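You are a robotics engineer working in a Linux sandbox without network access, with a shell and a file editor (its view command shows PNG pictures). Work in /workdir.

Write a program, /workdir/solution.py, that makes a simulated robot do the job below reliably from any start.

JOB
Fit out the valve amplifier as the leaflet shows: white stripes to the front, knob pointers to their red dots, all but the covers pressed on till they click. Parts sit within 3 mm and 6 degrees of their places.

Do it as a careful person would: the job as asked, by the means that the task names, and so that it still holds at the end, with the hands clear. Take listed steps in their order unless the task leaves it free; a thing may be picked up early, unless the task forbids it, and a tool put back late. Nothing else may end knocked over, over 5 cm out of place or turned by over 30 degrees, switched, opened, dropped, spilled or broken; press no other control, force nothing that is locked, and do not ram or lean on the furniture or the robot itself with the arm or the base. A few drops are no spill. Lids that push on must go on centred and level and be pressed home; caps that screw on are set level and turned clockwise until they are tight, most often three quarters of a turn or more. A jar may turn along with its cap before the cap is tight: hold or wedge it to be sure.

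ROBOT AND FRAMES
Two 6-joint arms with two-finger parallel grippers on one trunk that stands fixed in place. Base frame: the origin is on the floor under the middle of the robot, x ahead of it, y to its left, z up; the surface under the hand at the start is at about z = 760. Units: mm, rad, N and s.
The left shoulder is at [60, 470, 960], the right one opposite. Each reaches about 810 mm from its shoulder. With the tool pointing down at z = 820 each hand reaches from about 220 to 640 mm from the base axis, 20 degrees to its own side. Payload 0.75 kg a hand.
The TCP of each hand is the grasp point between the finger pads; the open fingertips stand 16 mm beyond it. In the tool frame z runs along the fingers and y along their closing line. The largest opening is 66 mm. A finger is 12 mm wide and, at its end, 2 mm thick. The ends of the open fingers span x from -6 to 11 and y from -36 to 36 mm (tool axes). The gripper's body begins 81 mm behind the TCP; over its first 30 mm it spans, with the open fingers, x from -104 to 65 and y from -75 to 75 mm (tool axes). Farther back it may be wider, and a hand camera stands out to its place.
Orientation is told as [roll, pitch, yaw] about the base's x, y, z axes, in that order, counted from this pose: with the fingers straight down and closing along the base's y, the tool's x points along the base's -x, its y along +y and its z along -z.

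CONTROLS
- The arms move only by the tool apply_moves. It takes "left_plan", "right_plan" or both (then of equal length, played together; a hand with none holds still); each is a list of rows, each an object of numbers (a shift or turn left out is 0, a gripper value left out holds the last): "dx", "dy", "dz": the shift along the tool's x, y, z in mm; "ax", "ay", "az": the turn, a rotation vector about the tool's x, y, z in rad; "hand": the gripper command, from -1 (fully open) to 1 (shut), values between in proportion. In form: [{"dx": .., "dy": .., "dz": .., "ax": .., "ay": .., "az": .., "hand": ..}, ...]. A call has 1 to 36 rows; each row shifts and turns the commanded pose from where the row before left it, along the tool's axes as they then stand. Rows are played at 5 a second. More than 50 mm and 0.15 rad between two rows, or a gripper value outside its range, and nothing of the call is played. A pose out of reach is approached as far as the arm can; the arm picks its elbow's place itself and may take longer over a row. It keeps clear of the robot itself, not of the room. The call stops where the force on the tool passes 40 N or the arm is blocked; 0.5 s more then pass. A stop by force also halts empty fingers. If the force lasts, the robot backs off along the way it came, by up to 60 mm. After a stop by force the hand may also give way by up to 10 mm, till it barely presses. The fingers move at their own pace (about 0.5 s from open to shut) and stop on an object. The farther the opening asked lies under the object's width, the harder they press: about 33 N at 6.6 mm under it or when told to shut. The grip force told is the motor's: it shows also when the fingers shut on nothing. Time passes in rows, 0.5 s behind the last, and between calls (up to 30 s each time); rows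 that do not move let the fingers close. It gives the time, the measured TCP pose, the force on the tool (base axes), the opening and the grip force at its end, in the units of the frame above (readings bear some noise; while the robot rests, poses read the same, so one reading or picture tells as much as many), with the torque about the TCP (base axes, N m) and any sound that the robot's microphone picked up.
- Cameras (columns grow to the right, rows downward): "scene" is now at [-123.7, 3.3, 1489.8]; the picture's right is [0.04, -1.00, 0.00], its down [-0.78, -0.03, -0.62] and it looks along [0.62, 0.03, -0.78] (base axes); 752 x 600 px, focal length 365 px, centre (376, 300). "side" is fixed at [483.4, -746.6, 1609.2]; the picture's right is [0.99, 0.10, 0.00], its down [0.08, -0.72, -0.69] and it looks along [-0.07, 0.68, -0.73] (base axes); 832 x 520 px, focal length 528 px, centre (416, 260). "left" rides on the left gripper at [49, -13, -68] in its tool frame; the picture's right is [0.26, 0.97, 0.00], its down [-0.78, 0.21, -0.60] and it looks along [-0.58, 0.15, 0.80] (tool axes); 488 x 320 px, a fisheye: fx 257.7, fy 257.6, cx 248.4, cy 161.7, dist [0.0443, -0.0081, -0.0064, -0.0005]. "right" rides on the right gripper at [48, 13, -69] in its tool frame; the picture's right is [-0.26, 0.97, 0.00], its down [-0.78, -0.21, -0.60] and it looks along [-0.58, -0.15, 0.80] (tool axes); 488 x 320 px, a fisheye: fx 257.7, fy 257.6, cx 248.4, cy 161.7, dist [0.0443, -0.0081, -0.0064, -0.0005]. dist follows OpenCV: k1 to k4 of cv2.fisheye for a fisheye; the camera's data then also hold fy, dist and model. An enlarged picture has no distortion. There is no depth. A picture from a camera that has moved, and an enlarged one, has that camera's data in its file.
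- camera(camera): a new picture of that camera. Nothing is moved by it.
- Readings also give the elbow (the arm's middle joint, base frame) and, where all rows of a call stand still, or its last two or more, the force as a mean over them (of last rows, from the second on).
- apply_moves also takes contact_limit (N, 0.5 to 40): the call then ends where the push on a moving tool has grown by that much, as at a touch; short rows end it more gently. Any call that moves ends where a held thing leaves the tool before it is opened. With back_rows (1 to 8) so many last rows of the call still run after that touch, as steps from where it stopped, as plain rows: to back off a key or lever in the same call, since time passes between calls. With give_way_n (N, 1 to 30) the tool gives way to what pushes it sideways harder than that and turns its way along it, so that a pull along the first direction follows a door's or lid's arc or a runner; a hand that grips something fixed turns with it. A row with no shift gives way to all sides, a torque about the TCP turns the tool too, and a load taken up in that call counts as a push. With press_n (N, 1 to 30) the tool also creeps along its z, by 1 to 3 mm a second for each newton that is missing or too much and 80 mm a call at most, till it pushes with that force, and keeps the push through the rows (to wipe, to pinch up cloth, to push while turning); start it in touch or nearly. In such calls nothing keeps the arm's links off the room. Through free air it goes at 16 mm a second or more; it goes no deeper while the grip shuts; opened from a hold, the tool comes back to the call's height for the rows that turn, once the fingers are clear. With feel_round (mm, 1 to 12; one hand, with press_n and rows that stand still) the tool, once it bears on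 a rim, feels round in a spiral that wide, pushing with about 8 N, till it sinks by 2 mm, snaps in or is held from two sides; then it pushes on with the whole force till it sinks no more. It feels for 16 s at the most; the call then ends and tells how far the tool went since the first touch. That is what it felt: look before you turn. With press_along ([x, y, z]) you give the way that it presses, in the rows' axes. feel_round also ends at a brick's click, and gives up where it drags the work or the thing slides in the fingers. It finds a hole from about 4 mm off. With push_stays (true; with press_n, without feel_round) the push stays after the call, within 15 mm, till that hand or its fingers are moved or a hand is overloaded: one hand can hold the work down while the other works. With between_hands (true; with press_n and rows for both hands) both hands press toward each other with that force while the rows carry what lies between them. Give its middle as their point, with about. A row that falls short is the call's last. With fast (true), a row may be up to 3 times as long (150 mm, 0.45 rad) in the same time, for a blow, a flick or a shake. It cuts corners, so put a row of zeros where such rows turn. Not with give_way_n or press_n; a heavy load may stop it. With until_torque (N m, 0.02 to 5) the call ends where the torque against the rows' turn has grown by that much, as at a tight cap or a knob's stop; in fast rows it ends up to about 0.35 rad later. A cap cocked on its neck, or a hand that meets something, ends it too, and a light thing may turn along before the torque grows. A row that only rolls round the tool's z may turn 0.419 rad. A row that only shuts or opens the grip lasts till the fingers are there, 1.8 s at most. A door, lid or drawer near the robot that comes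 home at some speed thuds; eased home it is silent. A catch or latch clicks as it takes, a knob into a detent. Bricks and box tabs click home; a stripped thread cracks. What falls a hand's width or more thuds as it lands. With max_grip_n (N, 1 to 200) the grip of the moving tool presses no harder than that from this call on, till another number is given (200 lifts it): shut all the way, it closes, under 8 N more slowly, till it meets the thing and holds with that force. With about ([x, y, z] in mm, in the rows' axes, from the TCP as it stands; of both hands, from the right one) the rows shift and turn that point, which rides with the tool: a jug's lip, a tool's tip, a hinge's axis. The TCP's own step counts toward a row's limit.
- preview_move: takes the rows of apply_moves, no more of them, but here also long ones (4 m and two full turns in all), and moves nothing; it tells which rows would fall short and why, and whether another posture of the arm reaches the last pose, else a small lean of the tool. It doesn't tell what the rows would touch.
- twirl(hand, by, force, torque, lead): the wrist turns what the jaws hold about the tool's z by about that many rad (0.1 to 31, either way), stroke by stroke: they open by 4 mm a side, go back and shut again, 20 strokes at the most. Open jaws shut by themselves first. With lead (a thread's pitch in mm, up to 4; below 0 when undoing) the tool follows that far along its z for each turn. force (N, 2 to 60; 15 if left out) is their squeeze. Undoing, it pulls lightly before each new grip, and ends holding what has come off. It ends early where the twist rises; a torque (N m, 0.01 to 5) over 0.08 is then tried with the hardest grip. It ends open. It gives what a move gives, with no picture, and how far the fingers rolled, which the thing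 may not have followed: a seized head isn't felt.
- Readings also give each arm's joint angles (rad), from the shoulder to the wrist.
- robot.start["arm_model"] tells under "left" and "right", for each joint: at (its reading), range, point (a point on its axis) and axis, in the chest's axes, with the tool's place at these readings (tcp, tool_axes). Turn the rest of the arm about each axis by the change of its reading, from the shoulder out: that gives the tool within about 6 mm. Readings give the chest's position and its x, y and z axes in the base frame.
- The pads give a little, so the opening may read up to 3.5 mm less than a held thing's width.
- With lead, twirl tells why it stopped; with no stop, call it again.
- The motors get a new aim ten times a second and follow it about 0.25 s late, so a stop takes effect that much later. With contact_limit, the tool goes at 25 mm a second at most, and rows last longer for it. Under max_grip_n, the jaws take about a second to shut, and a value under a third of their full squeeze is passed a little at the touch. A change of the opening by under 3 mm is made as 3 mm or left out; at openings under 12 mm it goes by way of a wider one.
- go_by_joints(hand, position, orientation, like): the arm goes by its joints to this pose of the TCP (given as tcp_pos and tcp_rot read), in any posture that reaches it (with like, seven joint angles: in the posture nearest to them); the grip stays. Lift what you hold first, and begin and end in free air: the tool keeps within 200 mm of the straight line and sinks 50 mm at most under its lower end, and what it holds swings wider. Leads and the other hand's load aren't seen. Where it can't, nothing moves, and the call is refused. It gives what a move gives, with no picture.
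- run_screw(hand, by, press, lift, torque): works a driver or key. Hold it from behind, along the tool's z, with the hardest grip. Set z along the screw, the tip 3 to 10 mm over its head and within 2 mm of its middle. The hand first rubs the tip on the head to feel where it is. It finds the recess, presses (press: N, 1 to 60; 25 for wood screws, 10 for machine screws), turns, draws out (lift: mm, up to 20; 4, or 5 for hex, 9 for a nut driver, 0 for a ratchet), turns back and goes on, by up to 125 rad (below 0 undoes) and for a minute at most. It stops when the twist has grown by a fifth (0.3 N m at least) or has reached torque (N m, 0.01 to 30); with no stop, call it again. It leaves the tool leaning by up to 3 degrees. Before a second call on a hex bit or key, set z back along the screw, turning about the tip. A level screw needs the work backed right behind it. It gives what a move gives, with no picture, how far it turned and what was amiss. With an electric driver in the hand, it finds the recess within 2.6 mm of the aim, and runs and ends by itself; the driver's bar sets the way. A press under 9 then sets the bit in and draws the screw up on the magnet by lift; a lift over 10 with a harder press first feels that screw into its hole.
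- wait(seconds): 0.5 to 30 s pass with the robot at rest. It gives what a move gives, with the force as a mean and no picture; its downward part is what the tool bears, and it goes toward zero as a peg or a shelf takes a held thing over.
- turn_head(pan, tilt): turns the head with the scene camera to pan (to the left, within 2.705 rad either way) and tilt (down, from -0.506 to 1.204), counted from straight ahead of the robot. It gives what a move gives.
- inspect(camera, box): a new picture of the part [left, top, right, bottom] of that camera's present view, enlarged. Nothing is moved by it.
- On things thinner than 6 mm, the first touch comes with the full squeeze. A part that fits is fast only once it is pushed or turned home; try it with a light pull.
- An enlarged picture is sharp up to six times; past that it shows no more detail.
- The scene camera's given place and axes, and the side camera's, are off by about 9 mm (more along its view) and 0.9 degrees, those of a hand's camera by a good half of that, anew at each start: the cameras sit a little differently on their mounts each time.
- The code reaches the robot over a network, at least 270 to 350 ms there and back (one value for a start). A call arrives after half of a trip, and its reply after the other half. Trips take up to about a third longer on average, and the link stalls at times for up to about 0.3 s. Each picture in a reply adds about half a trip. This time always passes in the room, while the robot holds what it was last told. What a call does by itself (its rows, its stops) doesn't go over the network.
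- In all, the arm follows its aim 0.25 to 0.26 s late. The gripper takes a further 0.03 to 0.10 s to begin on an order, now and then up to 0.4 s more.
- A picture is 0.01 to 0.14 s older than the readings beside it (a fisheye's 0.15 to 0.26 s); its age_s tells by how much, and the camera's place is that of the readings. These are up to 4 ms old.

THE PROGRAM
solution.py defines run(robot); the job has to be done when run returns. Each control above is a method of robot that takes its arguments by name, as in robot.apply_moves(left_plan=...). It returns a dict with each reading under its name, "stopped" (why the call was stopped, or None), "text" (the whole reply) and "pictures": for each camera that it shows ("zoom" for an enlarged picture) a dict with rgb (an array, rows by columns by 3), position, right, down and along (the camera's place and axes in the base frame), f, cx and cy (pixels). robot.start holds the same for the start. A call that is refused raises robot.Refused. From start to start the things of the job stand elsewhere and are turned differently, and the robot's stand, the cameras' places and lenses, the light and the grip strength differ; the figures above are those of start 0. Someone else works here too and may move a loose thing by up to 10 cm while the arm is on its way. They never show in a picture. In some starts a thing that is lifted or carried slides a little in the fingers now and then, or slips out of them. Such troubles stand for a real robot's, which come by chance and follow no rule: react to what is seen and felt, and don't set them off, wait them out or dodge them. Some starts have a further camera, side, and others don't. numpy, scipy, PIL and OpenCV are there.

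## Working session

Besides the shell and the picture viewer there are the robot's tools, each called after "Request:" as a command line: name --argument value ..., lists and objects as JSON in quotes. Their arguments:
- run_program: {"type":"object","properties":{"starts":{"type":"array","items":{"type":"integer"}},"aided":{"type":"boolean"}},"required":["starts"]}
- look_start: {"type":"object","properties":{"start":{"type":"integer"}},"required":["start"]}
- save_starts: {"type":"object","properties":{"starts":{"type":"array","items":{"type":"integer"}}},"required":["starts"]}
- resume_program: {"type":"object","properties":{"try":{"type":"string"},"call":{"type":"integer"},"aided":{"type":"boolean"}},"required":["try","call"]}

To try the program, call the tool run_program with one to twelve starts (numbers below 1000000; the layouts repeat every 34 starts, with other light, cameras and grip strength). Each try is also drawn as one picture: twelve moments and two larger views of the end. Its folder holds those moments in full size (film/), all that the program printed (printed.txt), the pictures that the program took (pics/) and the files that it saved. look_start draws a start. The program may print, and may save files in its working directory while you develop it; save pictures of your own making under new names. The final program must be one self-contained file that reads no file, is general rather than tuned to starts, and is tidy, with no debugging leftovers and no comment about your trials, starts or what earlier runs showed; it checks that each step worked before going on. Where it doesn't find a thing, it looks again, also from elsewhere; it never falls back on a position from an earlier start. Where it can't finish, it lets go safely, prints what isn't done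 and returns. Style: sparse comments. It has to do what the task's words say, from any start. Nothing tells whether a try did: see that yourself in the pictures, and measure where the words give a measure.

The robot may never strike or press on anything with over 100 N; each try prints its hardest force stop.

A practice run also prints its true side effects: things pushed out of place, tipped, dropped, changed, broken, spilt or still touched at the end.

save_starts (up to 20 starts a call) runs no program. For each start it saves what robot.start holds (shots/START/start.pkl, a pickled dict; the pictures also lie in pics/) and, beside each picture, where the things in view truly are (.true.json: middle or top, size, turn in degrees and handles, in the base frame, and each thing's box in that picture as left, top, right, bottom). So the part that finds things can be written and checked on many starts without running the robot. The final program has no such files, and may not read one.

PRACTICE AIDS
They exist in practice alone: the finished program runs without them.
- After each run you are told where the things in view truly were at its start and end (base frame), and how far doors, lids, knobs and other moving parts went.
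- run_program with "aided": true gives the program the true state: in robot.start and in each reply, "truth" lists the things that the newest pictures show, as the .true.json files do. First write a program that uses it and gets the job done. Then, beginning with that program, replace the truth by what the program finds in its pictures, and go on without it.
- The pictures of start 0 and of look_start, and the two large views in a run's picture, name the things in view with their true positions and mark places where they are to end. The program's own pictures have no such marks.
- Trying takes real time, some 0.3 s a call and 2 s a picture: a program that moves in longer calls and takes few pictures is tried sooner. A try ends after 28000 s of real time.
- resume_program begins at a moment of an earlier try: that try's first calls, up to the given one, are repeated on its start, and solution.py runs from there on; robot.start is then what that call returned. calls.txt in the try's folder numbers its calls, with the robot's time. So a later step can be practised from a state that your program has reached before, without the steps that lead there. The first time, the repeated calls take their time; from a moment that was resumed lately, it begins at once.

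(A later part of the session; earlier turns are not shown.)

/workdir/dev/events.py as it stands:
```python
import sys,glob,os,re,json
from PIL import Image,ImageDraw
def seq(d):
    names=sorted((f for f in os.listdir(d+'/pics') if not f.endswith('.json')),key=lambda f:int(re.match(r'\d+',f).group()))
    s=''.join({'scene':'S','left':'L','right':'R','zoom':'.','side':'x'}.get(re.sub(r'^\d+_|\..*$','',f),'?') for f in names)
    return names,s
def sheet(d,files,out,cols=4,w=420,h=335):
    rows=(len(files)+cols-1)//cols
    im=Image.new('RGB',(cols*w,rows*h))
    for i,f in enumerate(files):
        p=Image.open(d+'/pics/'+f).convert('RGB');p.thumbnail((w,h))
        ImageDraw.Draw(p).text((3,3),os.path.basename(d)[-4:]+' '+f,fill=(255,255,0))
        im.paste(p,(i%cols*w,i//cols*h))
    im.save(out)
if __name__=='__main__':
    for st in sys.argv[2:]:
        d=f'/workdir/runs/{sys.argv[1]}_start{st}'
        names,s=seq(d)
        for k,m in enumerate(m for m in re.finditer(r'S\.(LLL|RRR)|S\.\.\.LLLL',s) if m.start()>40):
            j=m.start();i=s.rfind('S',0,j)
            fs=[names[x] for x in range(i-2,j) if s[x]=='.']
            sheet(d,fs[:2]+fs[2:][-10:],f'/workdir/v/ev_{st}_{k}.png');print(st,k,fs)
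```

View /workdir/v/ev_2071_0.png

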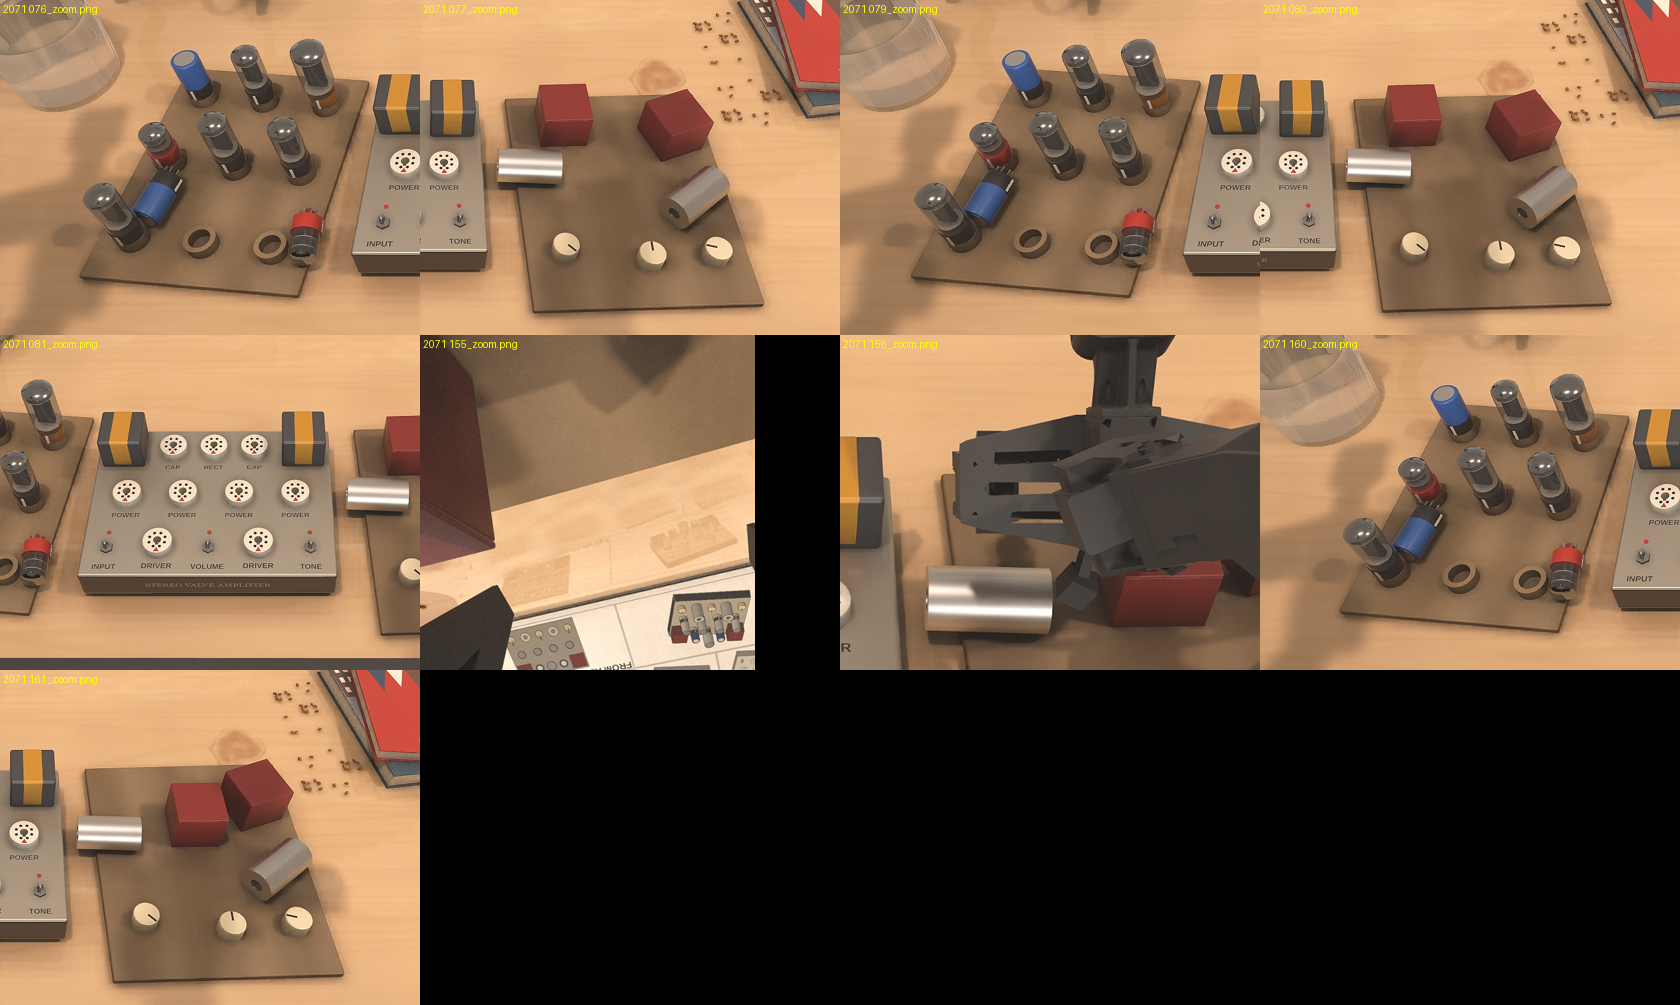

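View /workdir/v/ev_2073_0.png

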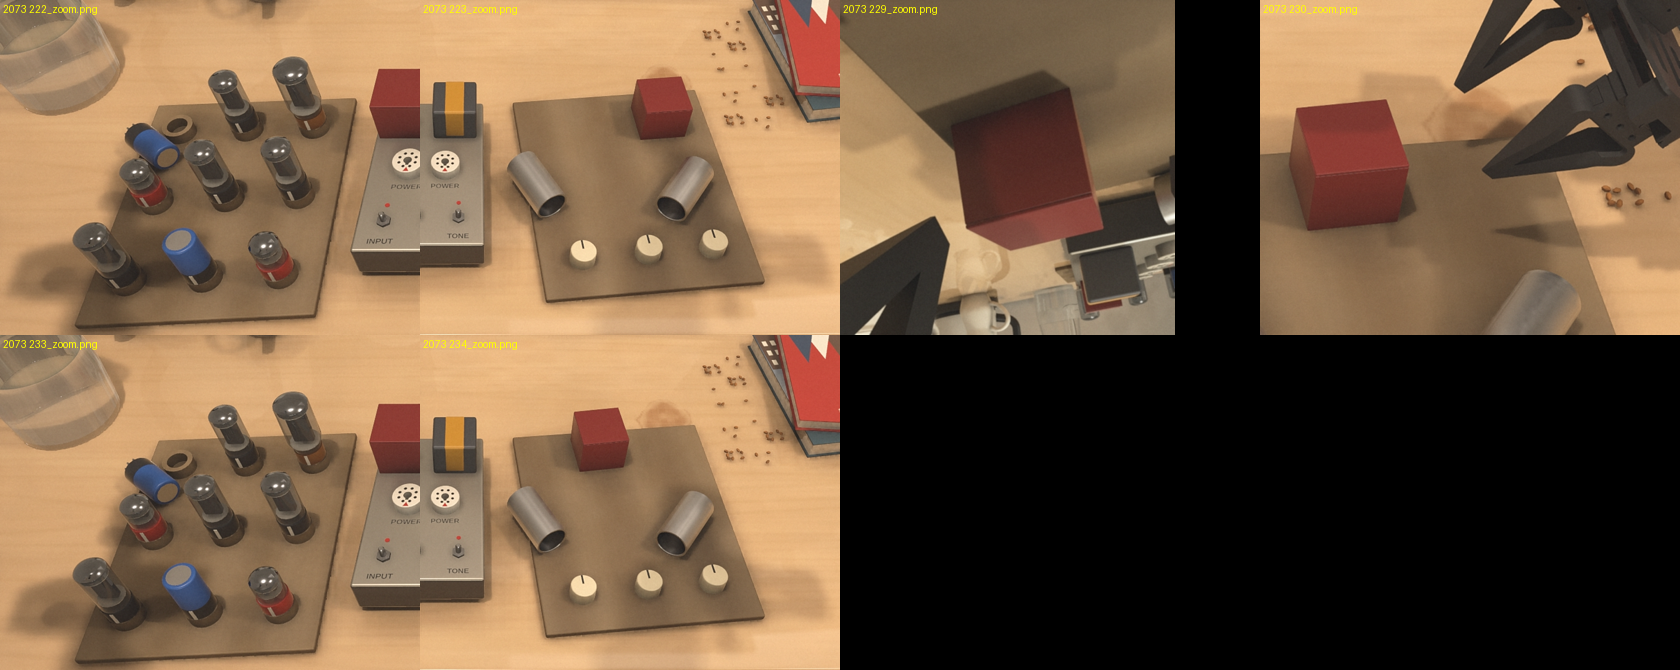

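View /workdir/v/ev_2076_0.png

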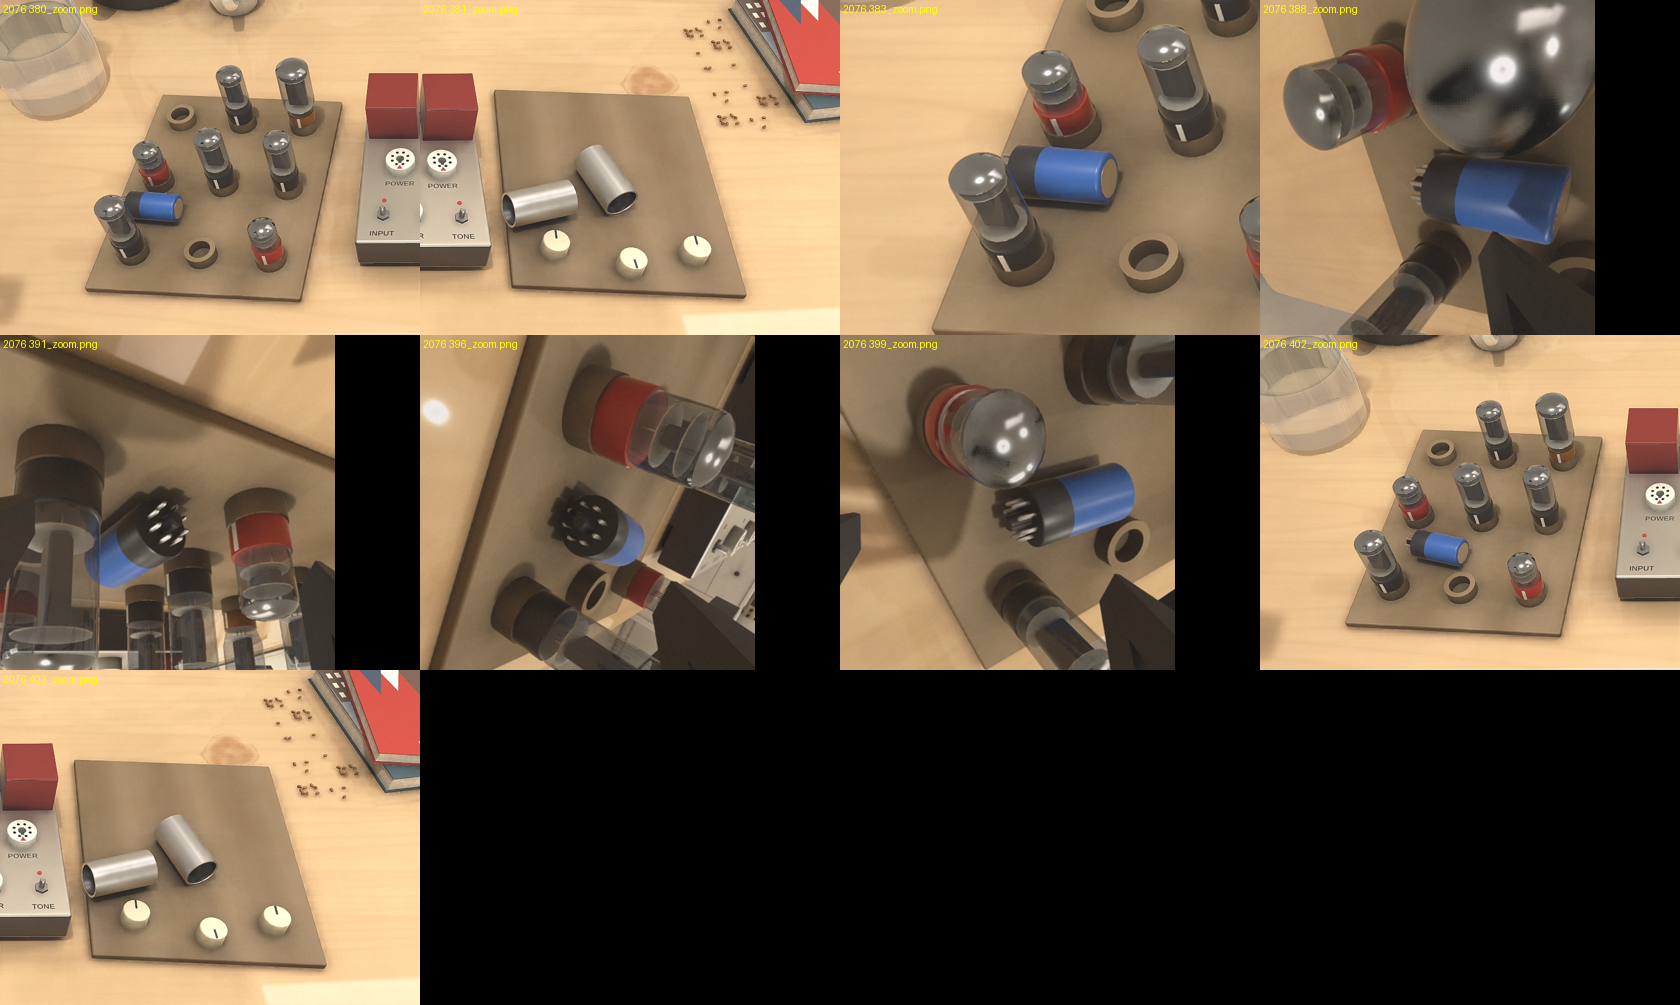

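View /workdir/v/ev_2078_0.png

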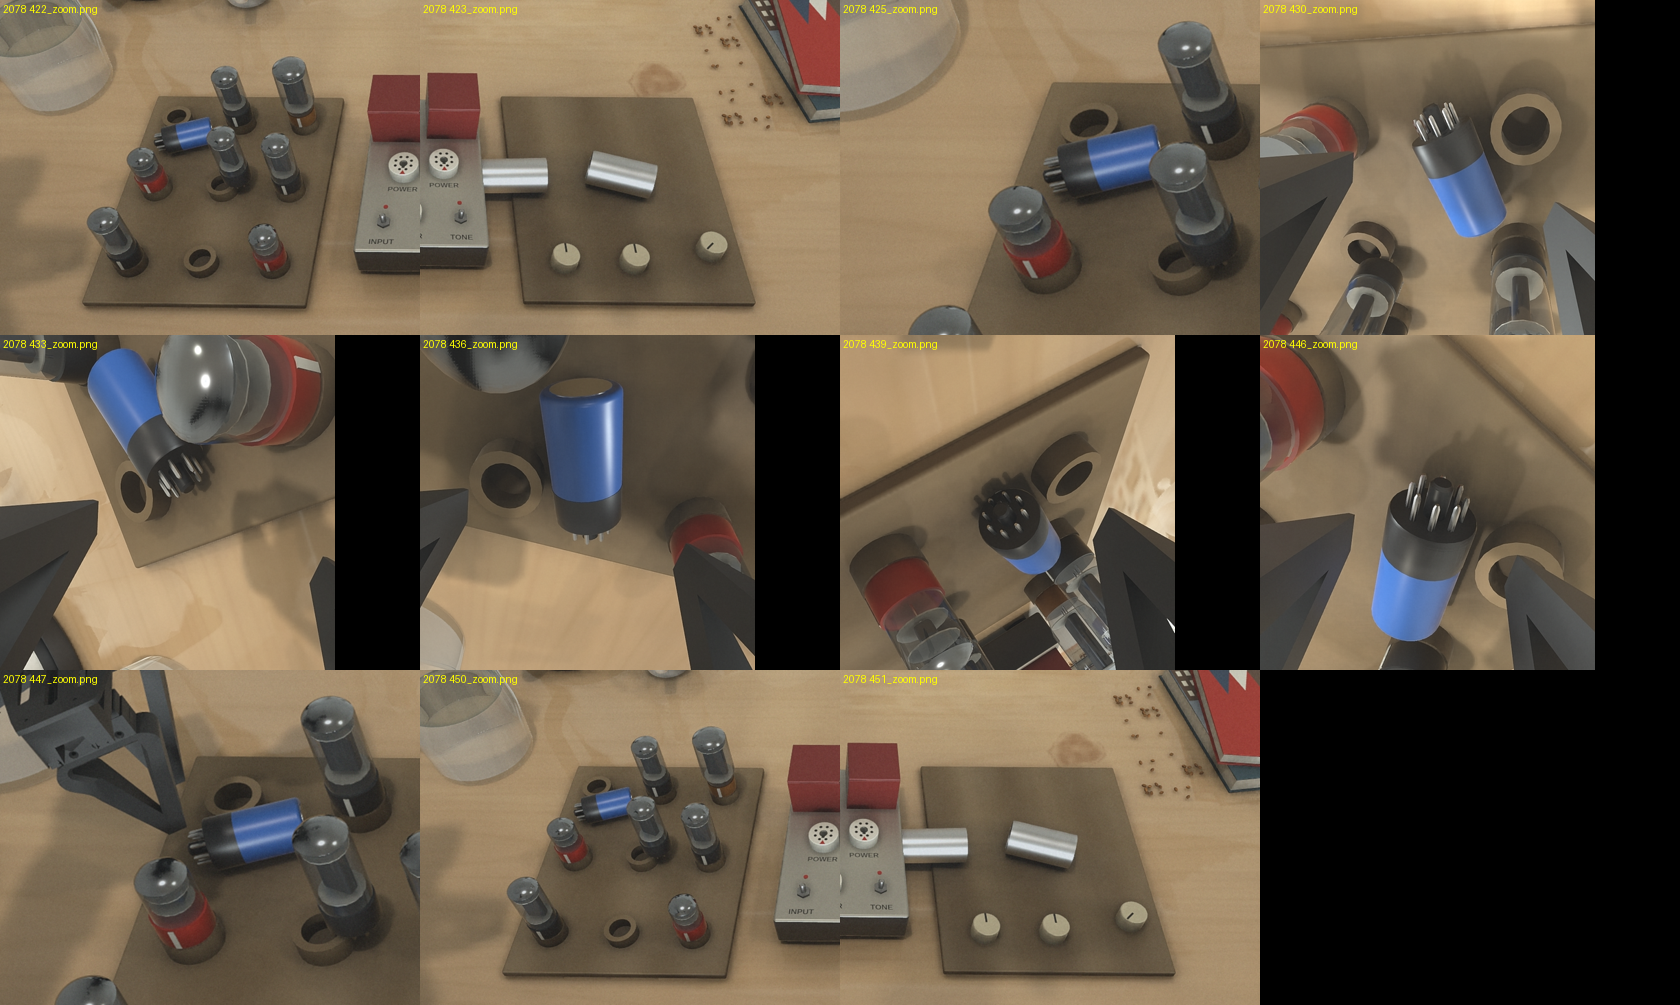

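```bash
cd /workdir && python3 - <<'EOF'
import sys;sys.path.insert(0,'dev')
from events import *
d='/workdir/runs/044_start2078';names,s=seq(d)
idx=[i for i,c in enumerate(s) if c=='S' and i>10]
sheet(d,[names[i-2] for i in idx[:12]],'v/ev_2078_all.png')
d='/workdir/runs/044_start2077';names,s=seq(d)
idx=[i for i,c in enumerate(s) if c=='S' and i>10]
sheet(d,[names[i-2] for i in [idx[0],idx[8],idx[9],idx[10]]],'v/ev_2077_all.png')
EOF
```

```text
(no output)
```

View /workdir/v/ev_2078_all.png

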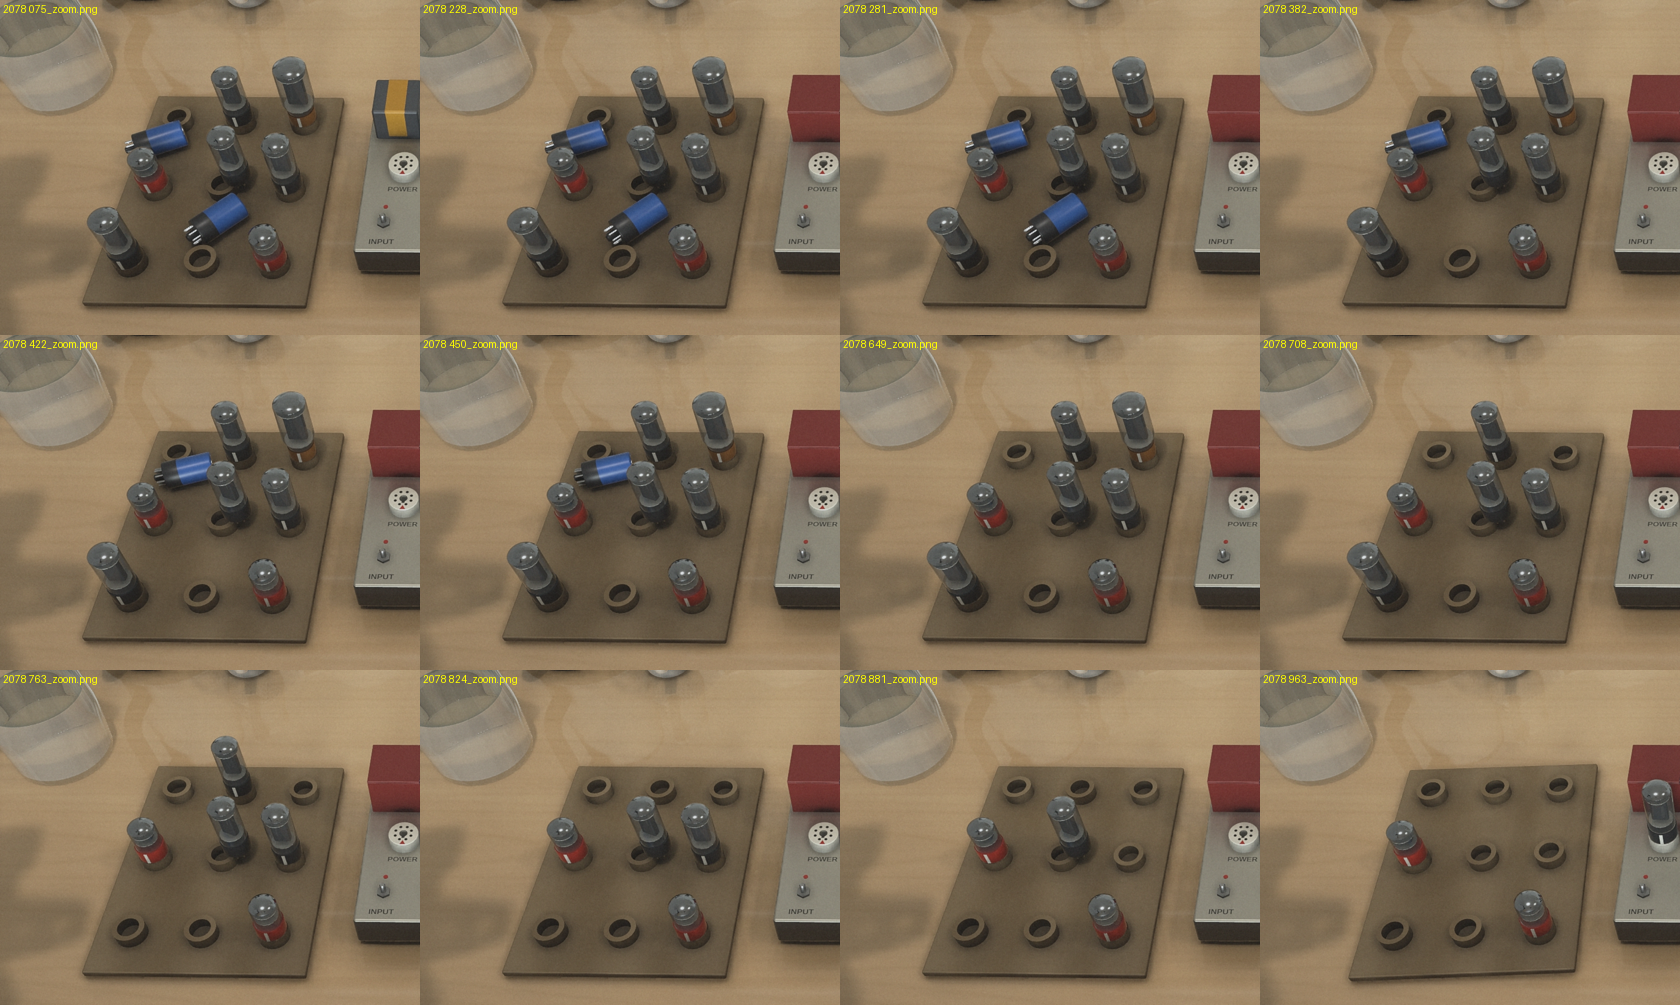

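View /workdir/v/ev_2077_all.png

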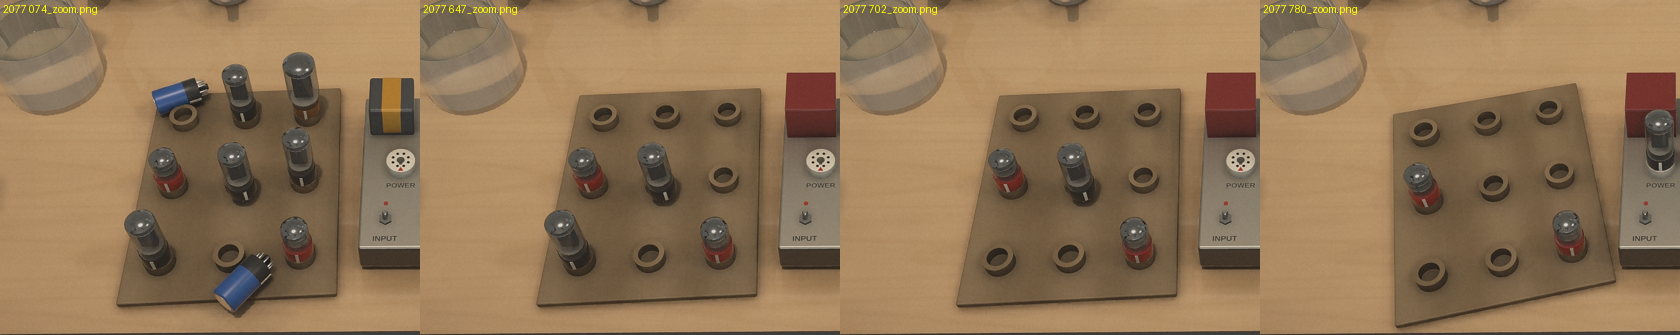

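```bash
cd /workdir && python3 - <<'EOF'
import sys;sys.path.insert(0,'dev')
from events import *
d='/workdir/runs/044_start2078';names,s=seq(d)
fs=[f for f in names if 385<=int(f[:3] if f[3]=='_' else f[:4])<=421]
print(fs)
sheet(d,fs,'v/ev_2078_b.png')
EOF
sed -n 398,450p runs/044_start2078/calls.txt | tr '\n' ';'
```

```text
['385_zoom.png', '390_zoom.png', '393_zoom.png', '397_zoom.png', '401_zoom.png', '407_zoom.png', '408_zoom.png']
398 755.2 s wait;399 755.5 s inspect;400 756.0 s inspect;401 760.9 s apply_moves;402 762.2 s wait;403 762.6 s inspect;404 763.1 s inspect;405 763.7 s camera;406 764.7 s inspect;407 765.3 s inspect;408 765.8 s inspect;409 767.3 s apply_moves;410 768.7 s wait;411 776.1 s apply_moves;412 777.4 s wait;413 777.8 s camera;414 780.9 s apply_moves;415 782.3 s wait;416 782.7 s camera;417 786.4 s apply_moves;418 787.8 s wait;419 788.1 s camera;420 791.2 s apply_moves;421 792.7 s wait;422 793.0 s camera;423 797.8 s apply_moves;424 799.1 s wait;425 799.5 s camera;426 803.8 s apply_moves;427 805.2 s wait;428 805.6 s camera;429 812.5 s apply_moves;430 813.9 s wait;431 814.2 s camera;432 817.5 s apply_moves;433 818.8 s wait;434 819.2 s camera;435 824.4 s apply_moves;436 825.8 s wait;437 827.1 s apply_moves;438 828.4 s wait;439 834.5 s apply_moves;440 835.8 s wait;441 836.2 s camera;442 839.5 s apply_moves;443 840.8 s wait;444 841.1 s camera;445 843.2 s apply_moves;446 844.6 s wait;447 845.0 s camera;448 848.1 s apply_moves;449 849.4 s wait;450 849.8 s camera;
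```

View /workdir/v/ev_2078_b.png

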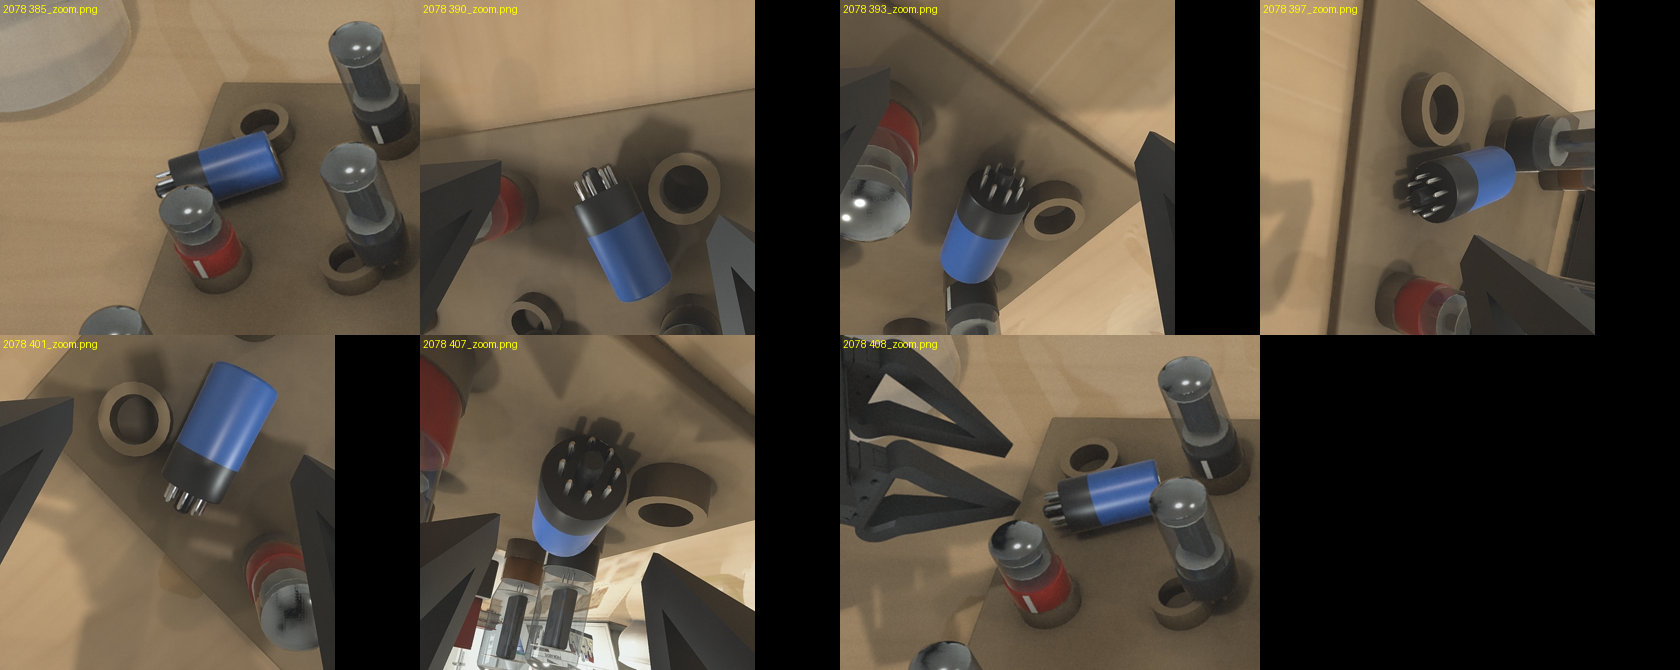

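```bash
cd /workdir && cat src/e_search.py | sed -n 95,254p; sed -n 1,175p src/d_vision.py
```

```text
    return refine(rough)


def colour_volume(views, area, solids):
    """The views' mean evidence for each colour, in cells above the area."""
    cells = (area[:, :, None] + np.arange(27)[:, None] * CELL * Z).astype(np.float32)
    standing = [solid for solid in solids if solid.half[2] > Tray.RIM / 2]
    total, count = np.zeros((len(COLOURS), *cells.shape[:3]), np.float32), np.zeros(cells.shape[:3], np.float32)
    strips = [np.s_[..., j:j + 20, :] for j in range(0, cells.shape[1], 20)]
    for view in views:
        free, evidence = np.float32(~covered(view, standing + view.robot)), colour_evidence(tones(view))
        for strip in strips:
            local = apply(inverse(view.pose), cells[:, strip[1]]).astype(np.float32)
            uv = view.pixel(local)
            seen = lookup(free, uv) * (norm(local) < 2 * view.focal[0])
            if seen.any():
                total[strip] += [lookup(image, uv) * seen for image in evidence]
                count[strip] += seen
    for strip in strips:
        inside = distance_to(solids, cells[:, strip[1]], 1.0) < -1
        total[strip] = np.where(inside, -1, total[strip] / np.maximum(count[strip] + 0.5, 2.5))
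    for view in views:
        if view.changed is not None:
            total += view.sample(view.changed, cells) - 0.8
    return total


def resting_poses(kind, fallen):
    """The ways that a part may rest, in groups of like ones; one that has fallen may also lean."""
    def tilted(tilt, yaws):
        height = kind.length / 2 * abs(np.cos(tilt)) + kind.radius * np.sin(tilt)
        return list(turn(2, np.radians(yaws)) @ shift(z=height) @ turn(1, tilt) @ shift(z=-kind.length / 2))

    if kind is COVER:
        groups = [tilted(0, range(0, 90, 10))]
    else:
        groups = [tilted(PI / 2, range(0, 360, 15)), tilted(0, [0])] + [tilted(PI, [0])] * (kind is CAPACITOR)
    return groups + [tilted(tilt, range(0, 360, 20)) for tilt in (0.3, 0.65, 1.1) if fallen]


def colour_weights(colours):
    """Weights that keep a small patch of colour from being outvoted by the large ones."""
    names, index, counts = np.unique(colours, return_inverse=True, return_counts=True)
    weights = counts[index] ** -0.5
    return np.array([COLOURS.index(name) for name in names])[index], weights / weights.sum()


def tell_tale(kind, pose, eye=None):
    """The part's skin and colours. The side of a knob or a standing shield looks like the ground, so only the top counts."""
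    points, colours = kind.skin(eye)
    if kind is KNOB:
        lit = kind.solids(pose)[0].distance(apply(pose, points) + 3 * Z) > 1.8
        return points[lit], colours[lit]
    if kind is SHIELD and abs(pose[2, 2]) > 0.7:
        top = np.concatenate([radius * circle(np.arange(16) * PI / 8) for radius in (10, 13, 16)]) + kind.length * Z
        return top, np.full(len(top), "steel")
    return points, colours


def likely_poses(kind, volume, area, count, fallen):
    rim, found = 13, []
    nx, ny = np.array(area.shape[:2]) - 2 * rim
    for group in resting_poses(kind, fallen):
        poses = [shift(z=floor) @ pose for pose in group for floor in (0, MAT_Z + 1)]
        scores = np.zeros((len(poses), nx, ny), np.float32)
        for score, pose in zip(scores, poses):
            points, colours = tell_tale(kind, pose)
            colours, weights = colour_weights(colours)
            points = points - 3 * unit(points - kind.length / 2 * Z)
            cells = (apply(pose, points) / CELL + [rim, rim, 0]).round().astype(int)
            for colour, weight, (i, j, k) in zip(colours[::3], weights[::3], cells[::3]):
                score += np.float32(3 * weight) * volume[colour, i:i + nx, j:j + ny, k]
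        best = scores.max(0, initial=-1)
        best -= ndimage.grey_opening(np.pad(best, 15, "edge"), 15)[15:-15, 15:-15].clip(0)
        for i, j in np.argwhere(((best == ndimage.maximum_filter(best, 7)) & (best > 0.05))[1:-1, 1:-1]) + 1:
            found.append((best[i, j], shift(*area[i + rim, j + rim]) @ poses[scores[:, i, j].argmax()]))
    return sorted(found, key=lambda each: -each[0])[:count]


def colour_match(kind, fit, solids):
    """How well the part's colours show where they should; the worst colour counts most."""
    colours, values = [], []
    for view, pose in fit.by_view.items():
        points, names = tell_tale(kind, pose, apply(inverse(pose), view.pose[:3, 3]))
        seen = in_sight(view, apply(pose, points), solids)
        if seen.any():
            evidence = colour_evidence(view.sample(tones(view), apply(pose, points[seen])))
            values += [evidence[COLOURS.index(name), i] for i, name in enumerate(names[seen])]
            colours += list(names[seen])
    means = [np.mean(values, where=np.equal(colours, name)) for name in set(colours) if colours.count(name) > len(colours) / 20]
    return (min(means) + np.mean(means)) / 2 if means else -1


def pin_glint(fit, solids):
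    """How speckled the pictures are where the pins should be, from 0 to 1."""
    pins = np.concatenate([8.7 * circle(np.arange(32) * PI / 16) + z * Z for z in (4, 7)])
    glints = []
    for view, pose in fit.by_view.items():
        seen = in_sight(view, apply(pose, pins), solids + [Solid(pose, 11, 60, 14.8)])
        if seen.sum() > 20:
            glints.append(np.ptp(np.percentile(view.sample(tones(view), apply(pose, pins[seen]))[:, 2], [10, 90])))
    return min(np.median(glints) / 0.5, 1) if glints else 0.5


def overlap(kind, pose, solids):
    points = apply(pose, np.r_[kind.skin()[0], [kind.length / 2 * Z]])
    return -min(distance_to(solids, points, 1.0).min(), points[:, 2].min())


def examine(kind, pose, views, solids):
    middle, upright = apply(pose, kind.length / 2 * Z), abs(pose[2, 2])
    spread = (2, 2, 3, 1.5, 1.5, 6) if upright > 0.99 and kind is not COVER else (2.5, 2.5, 2, 6, 6, 10)
    fit = fit_edges(kind, pose, near_views(views, middle), solids, shift(*middle), spread)
    score = min(fit.share, 0.6) * (0.3 + colour_match(kind, fit, solids)) * min(fit.count / 150, 1)
    if kind is POWER and upright < 0.85:
        score *= 0.6 + 0.5 * pin_glint(fit, solids)
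    return Sighting(score * np.interp(overlap(kind, fit.pose, solids), (2.5, 9), (1, 0)), kind, fit)


def polish(kind, pose, views, solids):
    """Examines the part also in the poses that look much like this one."""
    if kind is COVER:
        middle = shift(z=kind.length / 2)
        poses = [pose @ middle @ turn(axis, angle) @ inverse(middle) for axis in (0, 1) for angle in (0, 0.3, -0.3, PI / 2)]
    elif abs(pose[2, 2]) > 0.85:
        poses = [pose @ shift(z=along) for along in (0, -6, 6, 12)]
    else:
        poses = [each @ shift(z=along) for each in (pose, end_for_end(kind, pose)) for along in (0, -5, 5)]
    return max((examine(kind, each, views, solids) for each in poses), key=lambda each: each.score)


def find_parts(views, wanted, solids, area):
    """Finds parts of the wanted kinds (a list, with repeats) besides the known solids; the surest first."""
    found, wanted, fallen = [], list(wanted), any(view.changed is not None for view in views)

    def known(but=None):
        return solids + [s for each in found if each is not but for s in each.kind.solids(each.fit.pose)]

    for least in (0.38, 0.32, 0.26, 0.21):
        if not wanted:
            break
        guesses = [(examine(kind, pose, views, known()), score)
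                   for volume in [colour_volume(views, area, known())] for kind in dict.fromkeys(wanted)
                   for score, pose in likely_poses(kind, volume, area, 2 * wanted.count(kind) + 3 + 4 * fallen, fallen)]
        for (score, kind, fit), colour in sorted(guesses, key=lambda guess: -guess[0].score):
            if kind in wanted and max(score, colour * fit.share) > least / 3 and overlap(kind, fit.pose, known()) < 10:
                sighting = polish(kind, fit.pose, views, known())
                if sighting.score > least:
                    found.append(sighting)
                    wanted.remove(kind)
    parts = []
    for each in found:
        best = polish(each.kind, each.fit.pose, views, known(each))
        parts.append(Part(best.kind, best.fit.pose))
        parts[-1].score = best.score  #dbg
        adopt_fit(parts[-1], best.fit, known(each))
    tones.cache_clear()
    return parts


# ---------------------------------------------------------------- measuring a part

Fit = namedtuple("Fit", "pose share count by_view")
RAY_STEPS = 1.5 * 1.2 ** np.arange(34)


def in_sight(view, points, solids):
    """Which points the camera sees past these solids and the robot."""
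    eye = view.pose[:3, 3]
    steps = RAY_STEPS[RAY_STEPS < norm(eye - points).min(initial=999) - 25]
    rays = points[:, None] + unit(eye - points)[:, None] * steps[:, None]
    free = distance_to(solids + view.robot, rays, 8.0) > 0.3 + 0.012 * steps
    return free.all(1) & view.inside(view.project(points), 3)


def edge_peaks(view, uv, normals, scale, reach):
    """The places (mm) and strengths of the best few edges across each point."""
    steps = np.arange(-reach, reach + 1e-6, np.clip(0.6 / np.median(scale), reach / 45, reach / 3))
    tensor = lookup(view.edges, uv[:, None] + (normals * scale[:, None])[:, None] * steps[:, None])
    nx, ny = normals.T[..., None]
    size = np.sqrt(tensor[..., 2]) + 1e-6
    response = (tensor[..., 0] * (nx * nx - ny * ny) + tensor[..., 1] * 2 * nx * ny) / size
    a, b, c = response[:, :-2], response[:, 1:-1], response[:, 2:]
    agreement = np.clip(b / size[:, 1:-1], 0, 1)
    strength = (b > a) * (b >= c) * agreement ** 3 * b * b / (b * b + 0.03 ** 2)
    place = steps[1:-1] + (steps[1] - steps[0]) * np.clip((a - c) / 2 / np.minimum(a - 2 * b + c, -1e-9), -1, 1)
    best = np.argsort(-strength, 1)[:, :4]
    return np.take_along_axis(place, best, 1), np.take_along_axis(strength, best, 1)


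def edge_evidence(kind, pose, view, solids, axes, reach):
    points, ways = kind.outline(apply(inverse(pose), view.pose[:3, 3]))
    points, ways = apply(pose, points), ways @ pose[:3, :3].T
    seen = in_sight(view, points, solids)
    if seen.sum() < 8:
        return None
    points, ways = points[seen], ways[seen]
    across = unit(np.cross(ways, view.pose[:3, 3] - points))
    uv = view.project(points)
    normals = unit(view.project(points + 0.1 * ways) - uv)[:, ::-1] * [1, -1]
    scale = ((view.project(points + 0.1 * across) - uv) * normals).sum(1) * 10
    place, strength = edge_peaks(view, uv, normals * np.sign(scale)[:, None], abs(scale), reach)
    R = axes[:3, :3]
    effect = np.c_[across @ R, np.cross(points - axes[:3, 3], across) @ R / 100]
    return effect, across @ view.pose[:3, :2], place, strength, np.hypot(0.35, 0.6 / scale)


def fit_edges(kind, pose, views, solids, axes, spread):
    """Moves a part until its outline meets the edges in the views.

    spread tells how far it is expected to be off, along and about the given axes.
    The result holds the pose, the share of the outline that was found, how many of its
    points were in sight, and the pose as each view has it.
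    """
    rng = np.random.default_rng(0)
    spread = np.r_[spread, np.repeat([view.slack for view in views], 2)]
    start, x = inverse(axes) @ pose, np.zeros(len(spread))
    wide = 2 * spread[:3].max() + 3
    for reach, tries in ((wide, 48), (min(wide, 5), 12), (2.5, 1)):
        found = [(i, e) for i, view in enumerate(views) if (e := edge_evidence(kind, pose, view, solids, axes, reach))]
        if not found:
            return Fit(pose, 0.0, 0, {})
        effect = np.concatenate([np.c_[e[0], np.kron(np.eye(len(views))[i], e[1])] for i, e in found])
        place, strength, noise = (np.concatenate([e[k] for _, e in found]) for k in (2, 3, 4))
        place = (place + (effect[:, :6] @ x[:6])[:, None]).astype(np.float32)
        guesses = x + rng.normal(size=(tries, len(x))) * spread * np.linspace(0, 1.3 * reach / wide, tries)[:, None]
        for blur in (0.22 * reach, 0.15 * reach, 0.1 * reach, 0.06 * reach, 0.03 * reach, 0, 0):
            variance = (noise ** 2 + blur ** 2).astype(np.float32)[:, None]
            pull = strength * np.exp(-(place - (guesses @ effect.T).astype(np.float32)[..., None]) ** 2 / 2 / variance)
            weight = 0.25 * pull / variance
            normal = (effect.T * weight.sum(2)[:, None]) @ effect + np.diag(spread ** -2.0)
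            guesses = np.linalg.solve(normal, ((weight * place).sum(2) @ effect)[..., None])[..., 0]
        support = pull.max(2).sum(1)
        best = np.argmax(support - 2 * ((guesses / spread) ** 2).sum(1))
        x = guesses[best]
        pose = axes @ nudge(x) @ start
    by_view = {views[i]: shift(*views[i].pose[:3, :2] @ x[6 + 2 * i:8 + 2 * i]) @ pose for i, _ in found}
    return Fit(pose, support[best] / len(noise), len(noise), by_view)


def mark_contrast(kind, fit, solids):
    """For each degree about the part's axis: how much it looks like the stripe or pointer, and how well it shows."""
    angles = np.radians(np.arange(360))
    out, sideways = circle(angles), circle(angles + PI / 2)
    if kind is KNOB:
        line, normals, width, sign = out[:, None] * np.arange(6, 12.0)[:, None] + 16.8 * Z, 0 * out + Z, 2.0, -1
    else:
        line, normals, width, sign = out[:, None] * 15.1 + np.arange(14, 25, 2)[:, None] * Z, out, 3.0, 1
    across = width * np.array([-0.85, -0.3, 0, 0.3, 0.85])
    strip = line[:, :, None] + sideways[:, None, None] * across[:, None]
    total, weights = np.zeros(360), np.zeros(360)
    for view, pose in fit.by_view.items():
        eye = apply(inverse(pose), view.pose[:3, 3])
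        to_eye = unit(eye - line[:, 3])
        seen = in_sight(view, apply(pose, line[::3].reshape(-1, 3)), solids).reshape(120, -1).repeat(3, 0)
        seen &= ((to_eye * normals).sum(1) > 0.12)[:, None]
        light = np.log(view.sample(view.rgb, apply(pose, strip))[..., 1:].mean(-1).clip(0) + 20) * sign
        contrast = (light[..., 1:4].mean(-1) - light[..., [0, 4]].max(-1)).clip(-0.1, 1)
        pixels = width * view.focal[0] / norm(eye) * norm(np.cross(sideways, to_eye))
        weight = (seen.sum(1) >= 4) * (abs((sideways * to_eye).sum(1)) < 0.85) * np.clip(pixels - 1.5, 0, 8) ** 2
        total += weight * (contrast * seen).sum(1) / np.maximum(seen.sum(1), 1)
        weights += weight
    return total / (weights + 0.5), weights


def end_for_end(kind, pose):
    return pose @ shift(z=kind.length) @ turn(0, PI)


def shield_end(view, face, solids):
    """From 1 where this end of a shield shows its vent hole, to -1 where it shows its thin rim."""
    out = circle(np.arange(24) * PI / 12)
    radii = np.array([[4.5, 5, 5.5], [8.5, 9, 9.5], [12.5, 13, 13.5], [17.5, 17.7, 17.9]])
    seen = in_sight(view, apply(face, 9 * out), solids)
    if seen.sum() <= 16:
        return 0
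    light = np.log(view.sample(view.rgb, apply(face, out[seen, None, None] * radii[..., None])) + 20.0).mean(2)
    steps = np.diff(light @ [[1 / 3, -3], [1 / 3, 0], [1 / 3, 3]], axis=1)
    vent, rim = norm(np.median(steps[:, ::2] - steps[:, 1:2], 0)) * [1, 0.5]
    return (vent - rim) / (vent + rim + 0.1)


def cover_end(view, face, solids):
    """1 where this end of a cover is plain, -1 where it shows a light rim round a darker inside."""
    side = np.array([[u, v, 0] for v in range(-18, 19, 6) for u in (20, 21, 22, 24.7, 25.3, 25.9)])
    points = apply(face @ turn(2, np.arange(4) * PI / 2), side).reshape(-1, 6, 3)
    seen = in_sight(view, points[:, 2], solids)
    if seen.sum() < 14:
        return 0
    light = np.log(view.sample(view.rgb, points[seen])[..., 0] + 20.0)
    return np.sign(0.04 - np.percentile(light[:, 3:].max(1) - light[:, :3].max(1), 35))


def closed_end_evidence(kind, fit, solids):
    """Above zero if the closed end of a shield or cover is where the fit has it."""
    detail, judge = (7, shield_end) if kind is SHIELD else (2.5, cover_end)
    total = 0
    for view, pose in fit.by_view.items():
        for sign, end in ((1, pose), (-1, end_for_end(kind, pose))):
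            face = end @ shift(z=kind.length)
            eye = apply(inverse(face), view.pose[:3, 3])
            pixels = detail * view.focal[0] / norm(eye) * unit(eye)[2]
            if pixels > 2:
                total += sign * min(pixels - 2, 6) * judge(view, face, solids)
    return total


def adopt_fit(part, fit, solids):
    """Gives the part the fitted pose, with x toward its mark. Tells whether the mark was seen."""
    part.pose = fit.pose
    if part.kind in (COVER, SHIELD):
        part.closed_end = min(part.closed_end, 6) + closed_end_evidence(part.kind, fit, solids)
        if part.closed_end < 0:
            part.pose, part.closed_end = end_for_end(part.kind, fit.pose), -part.closed_end
        return True
    score, weights = mark_contrast(part.kind, fit, solids)
    peak = score.argmax()
    if score[peak] > {DRIVER: 0.2, RECTIFIER: 0.24, KNOB: 0.2}.get(part.kind, 0.3):
        near = np.arange(-7, 8)
        mass = (score[(peak + near) % 360] - score[peak] / 3).clip(0)
        part.pose = fit.pose @ turn(2, np.radians(peak + mass @ near / mass.sum()))
        part.keyed = True
        return True
    if part.keyed and np.roll(weights, 25)[:51].min() > 8:
        part.forget_mark()
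    if part.kind is KNOB and (weights > 8).all():
        part.pose = end_for_end(KNOB, fit.pose)
        part.forget_mark()
    elif not part.keyed:
        part.unseen = (part.unseen if (part.unseen & (weights < 4)).any() else True) & (weights < 4)
        hiding = ndimage.gaussian_filter1d(part.unseen * 1.0, 30, mode="wrap").argmax()
        part.pose, part.unseen = fit.pose @ turn(2, np.radians(hiding)), np.roll(part.unseen, -hiding)
    return False
```

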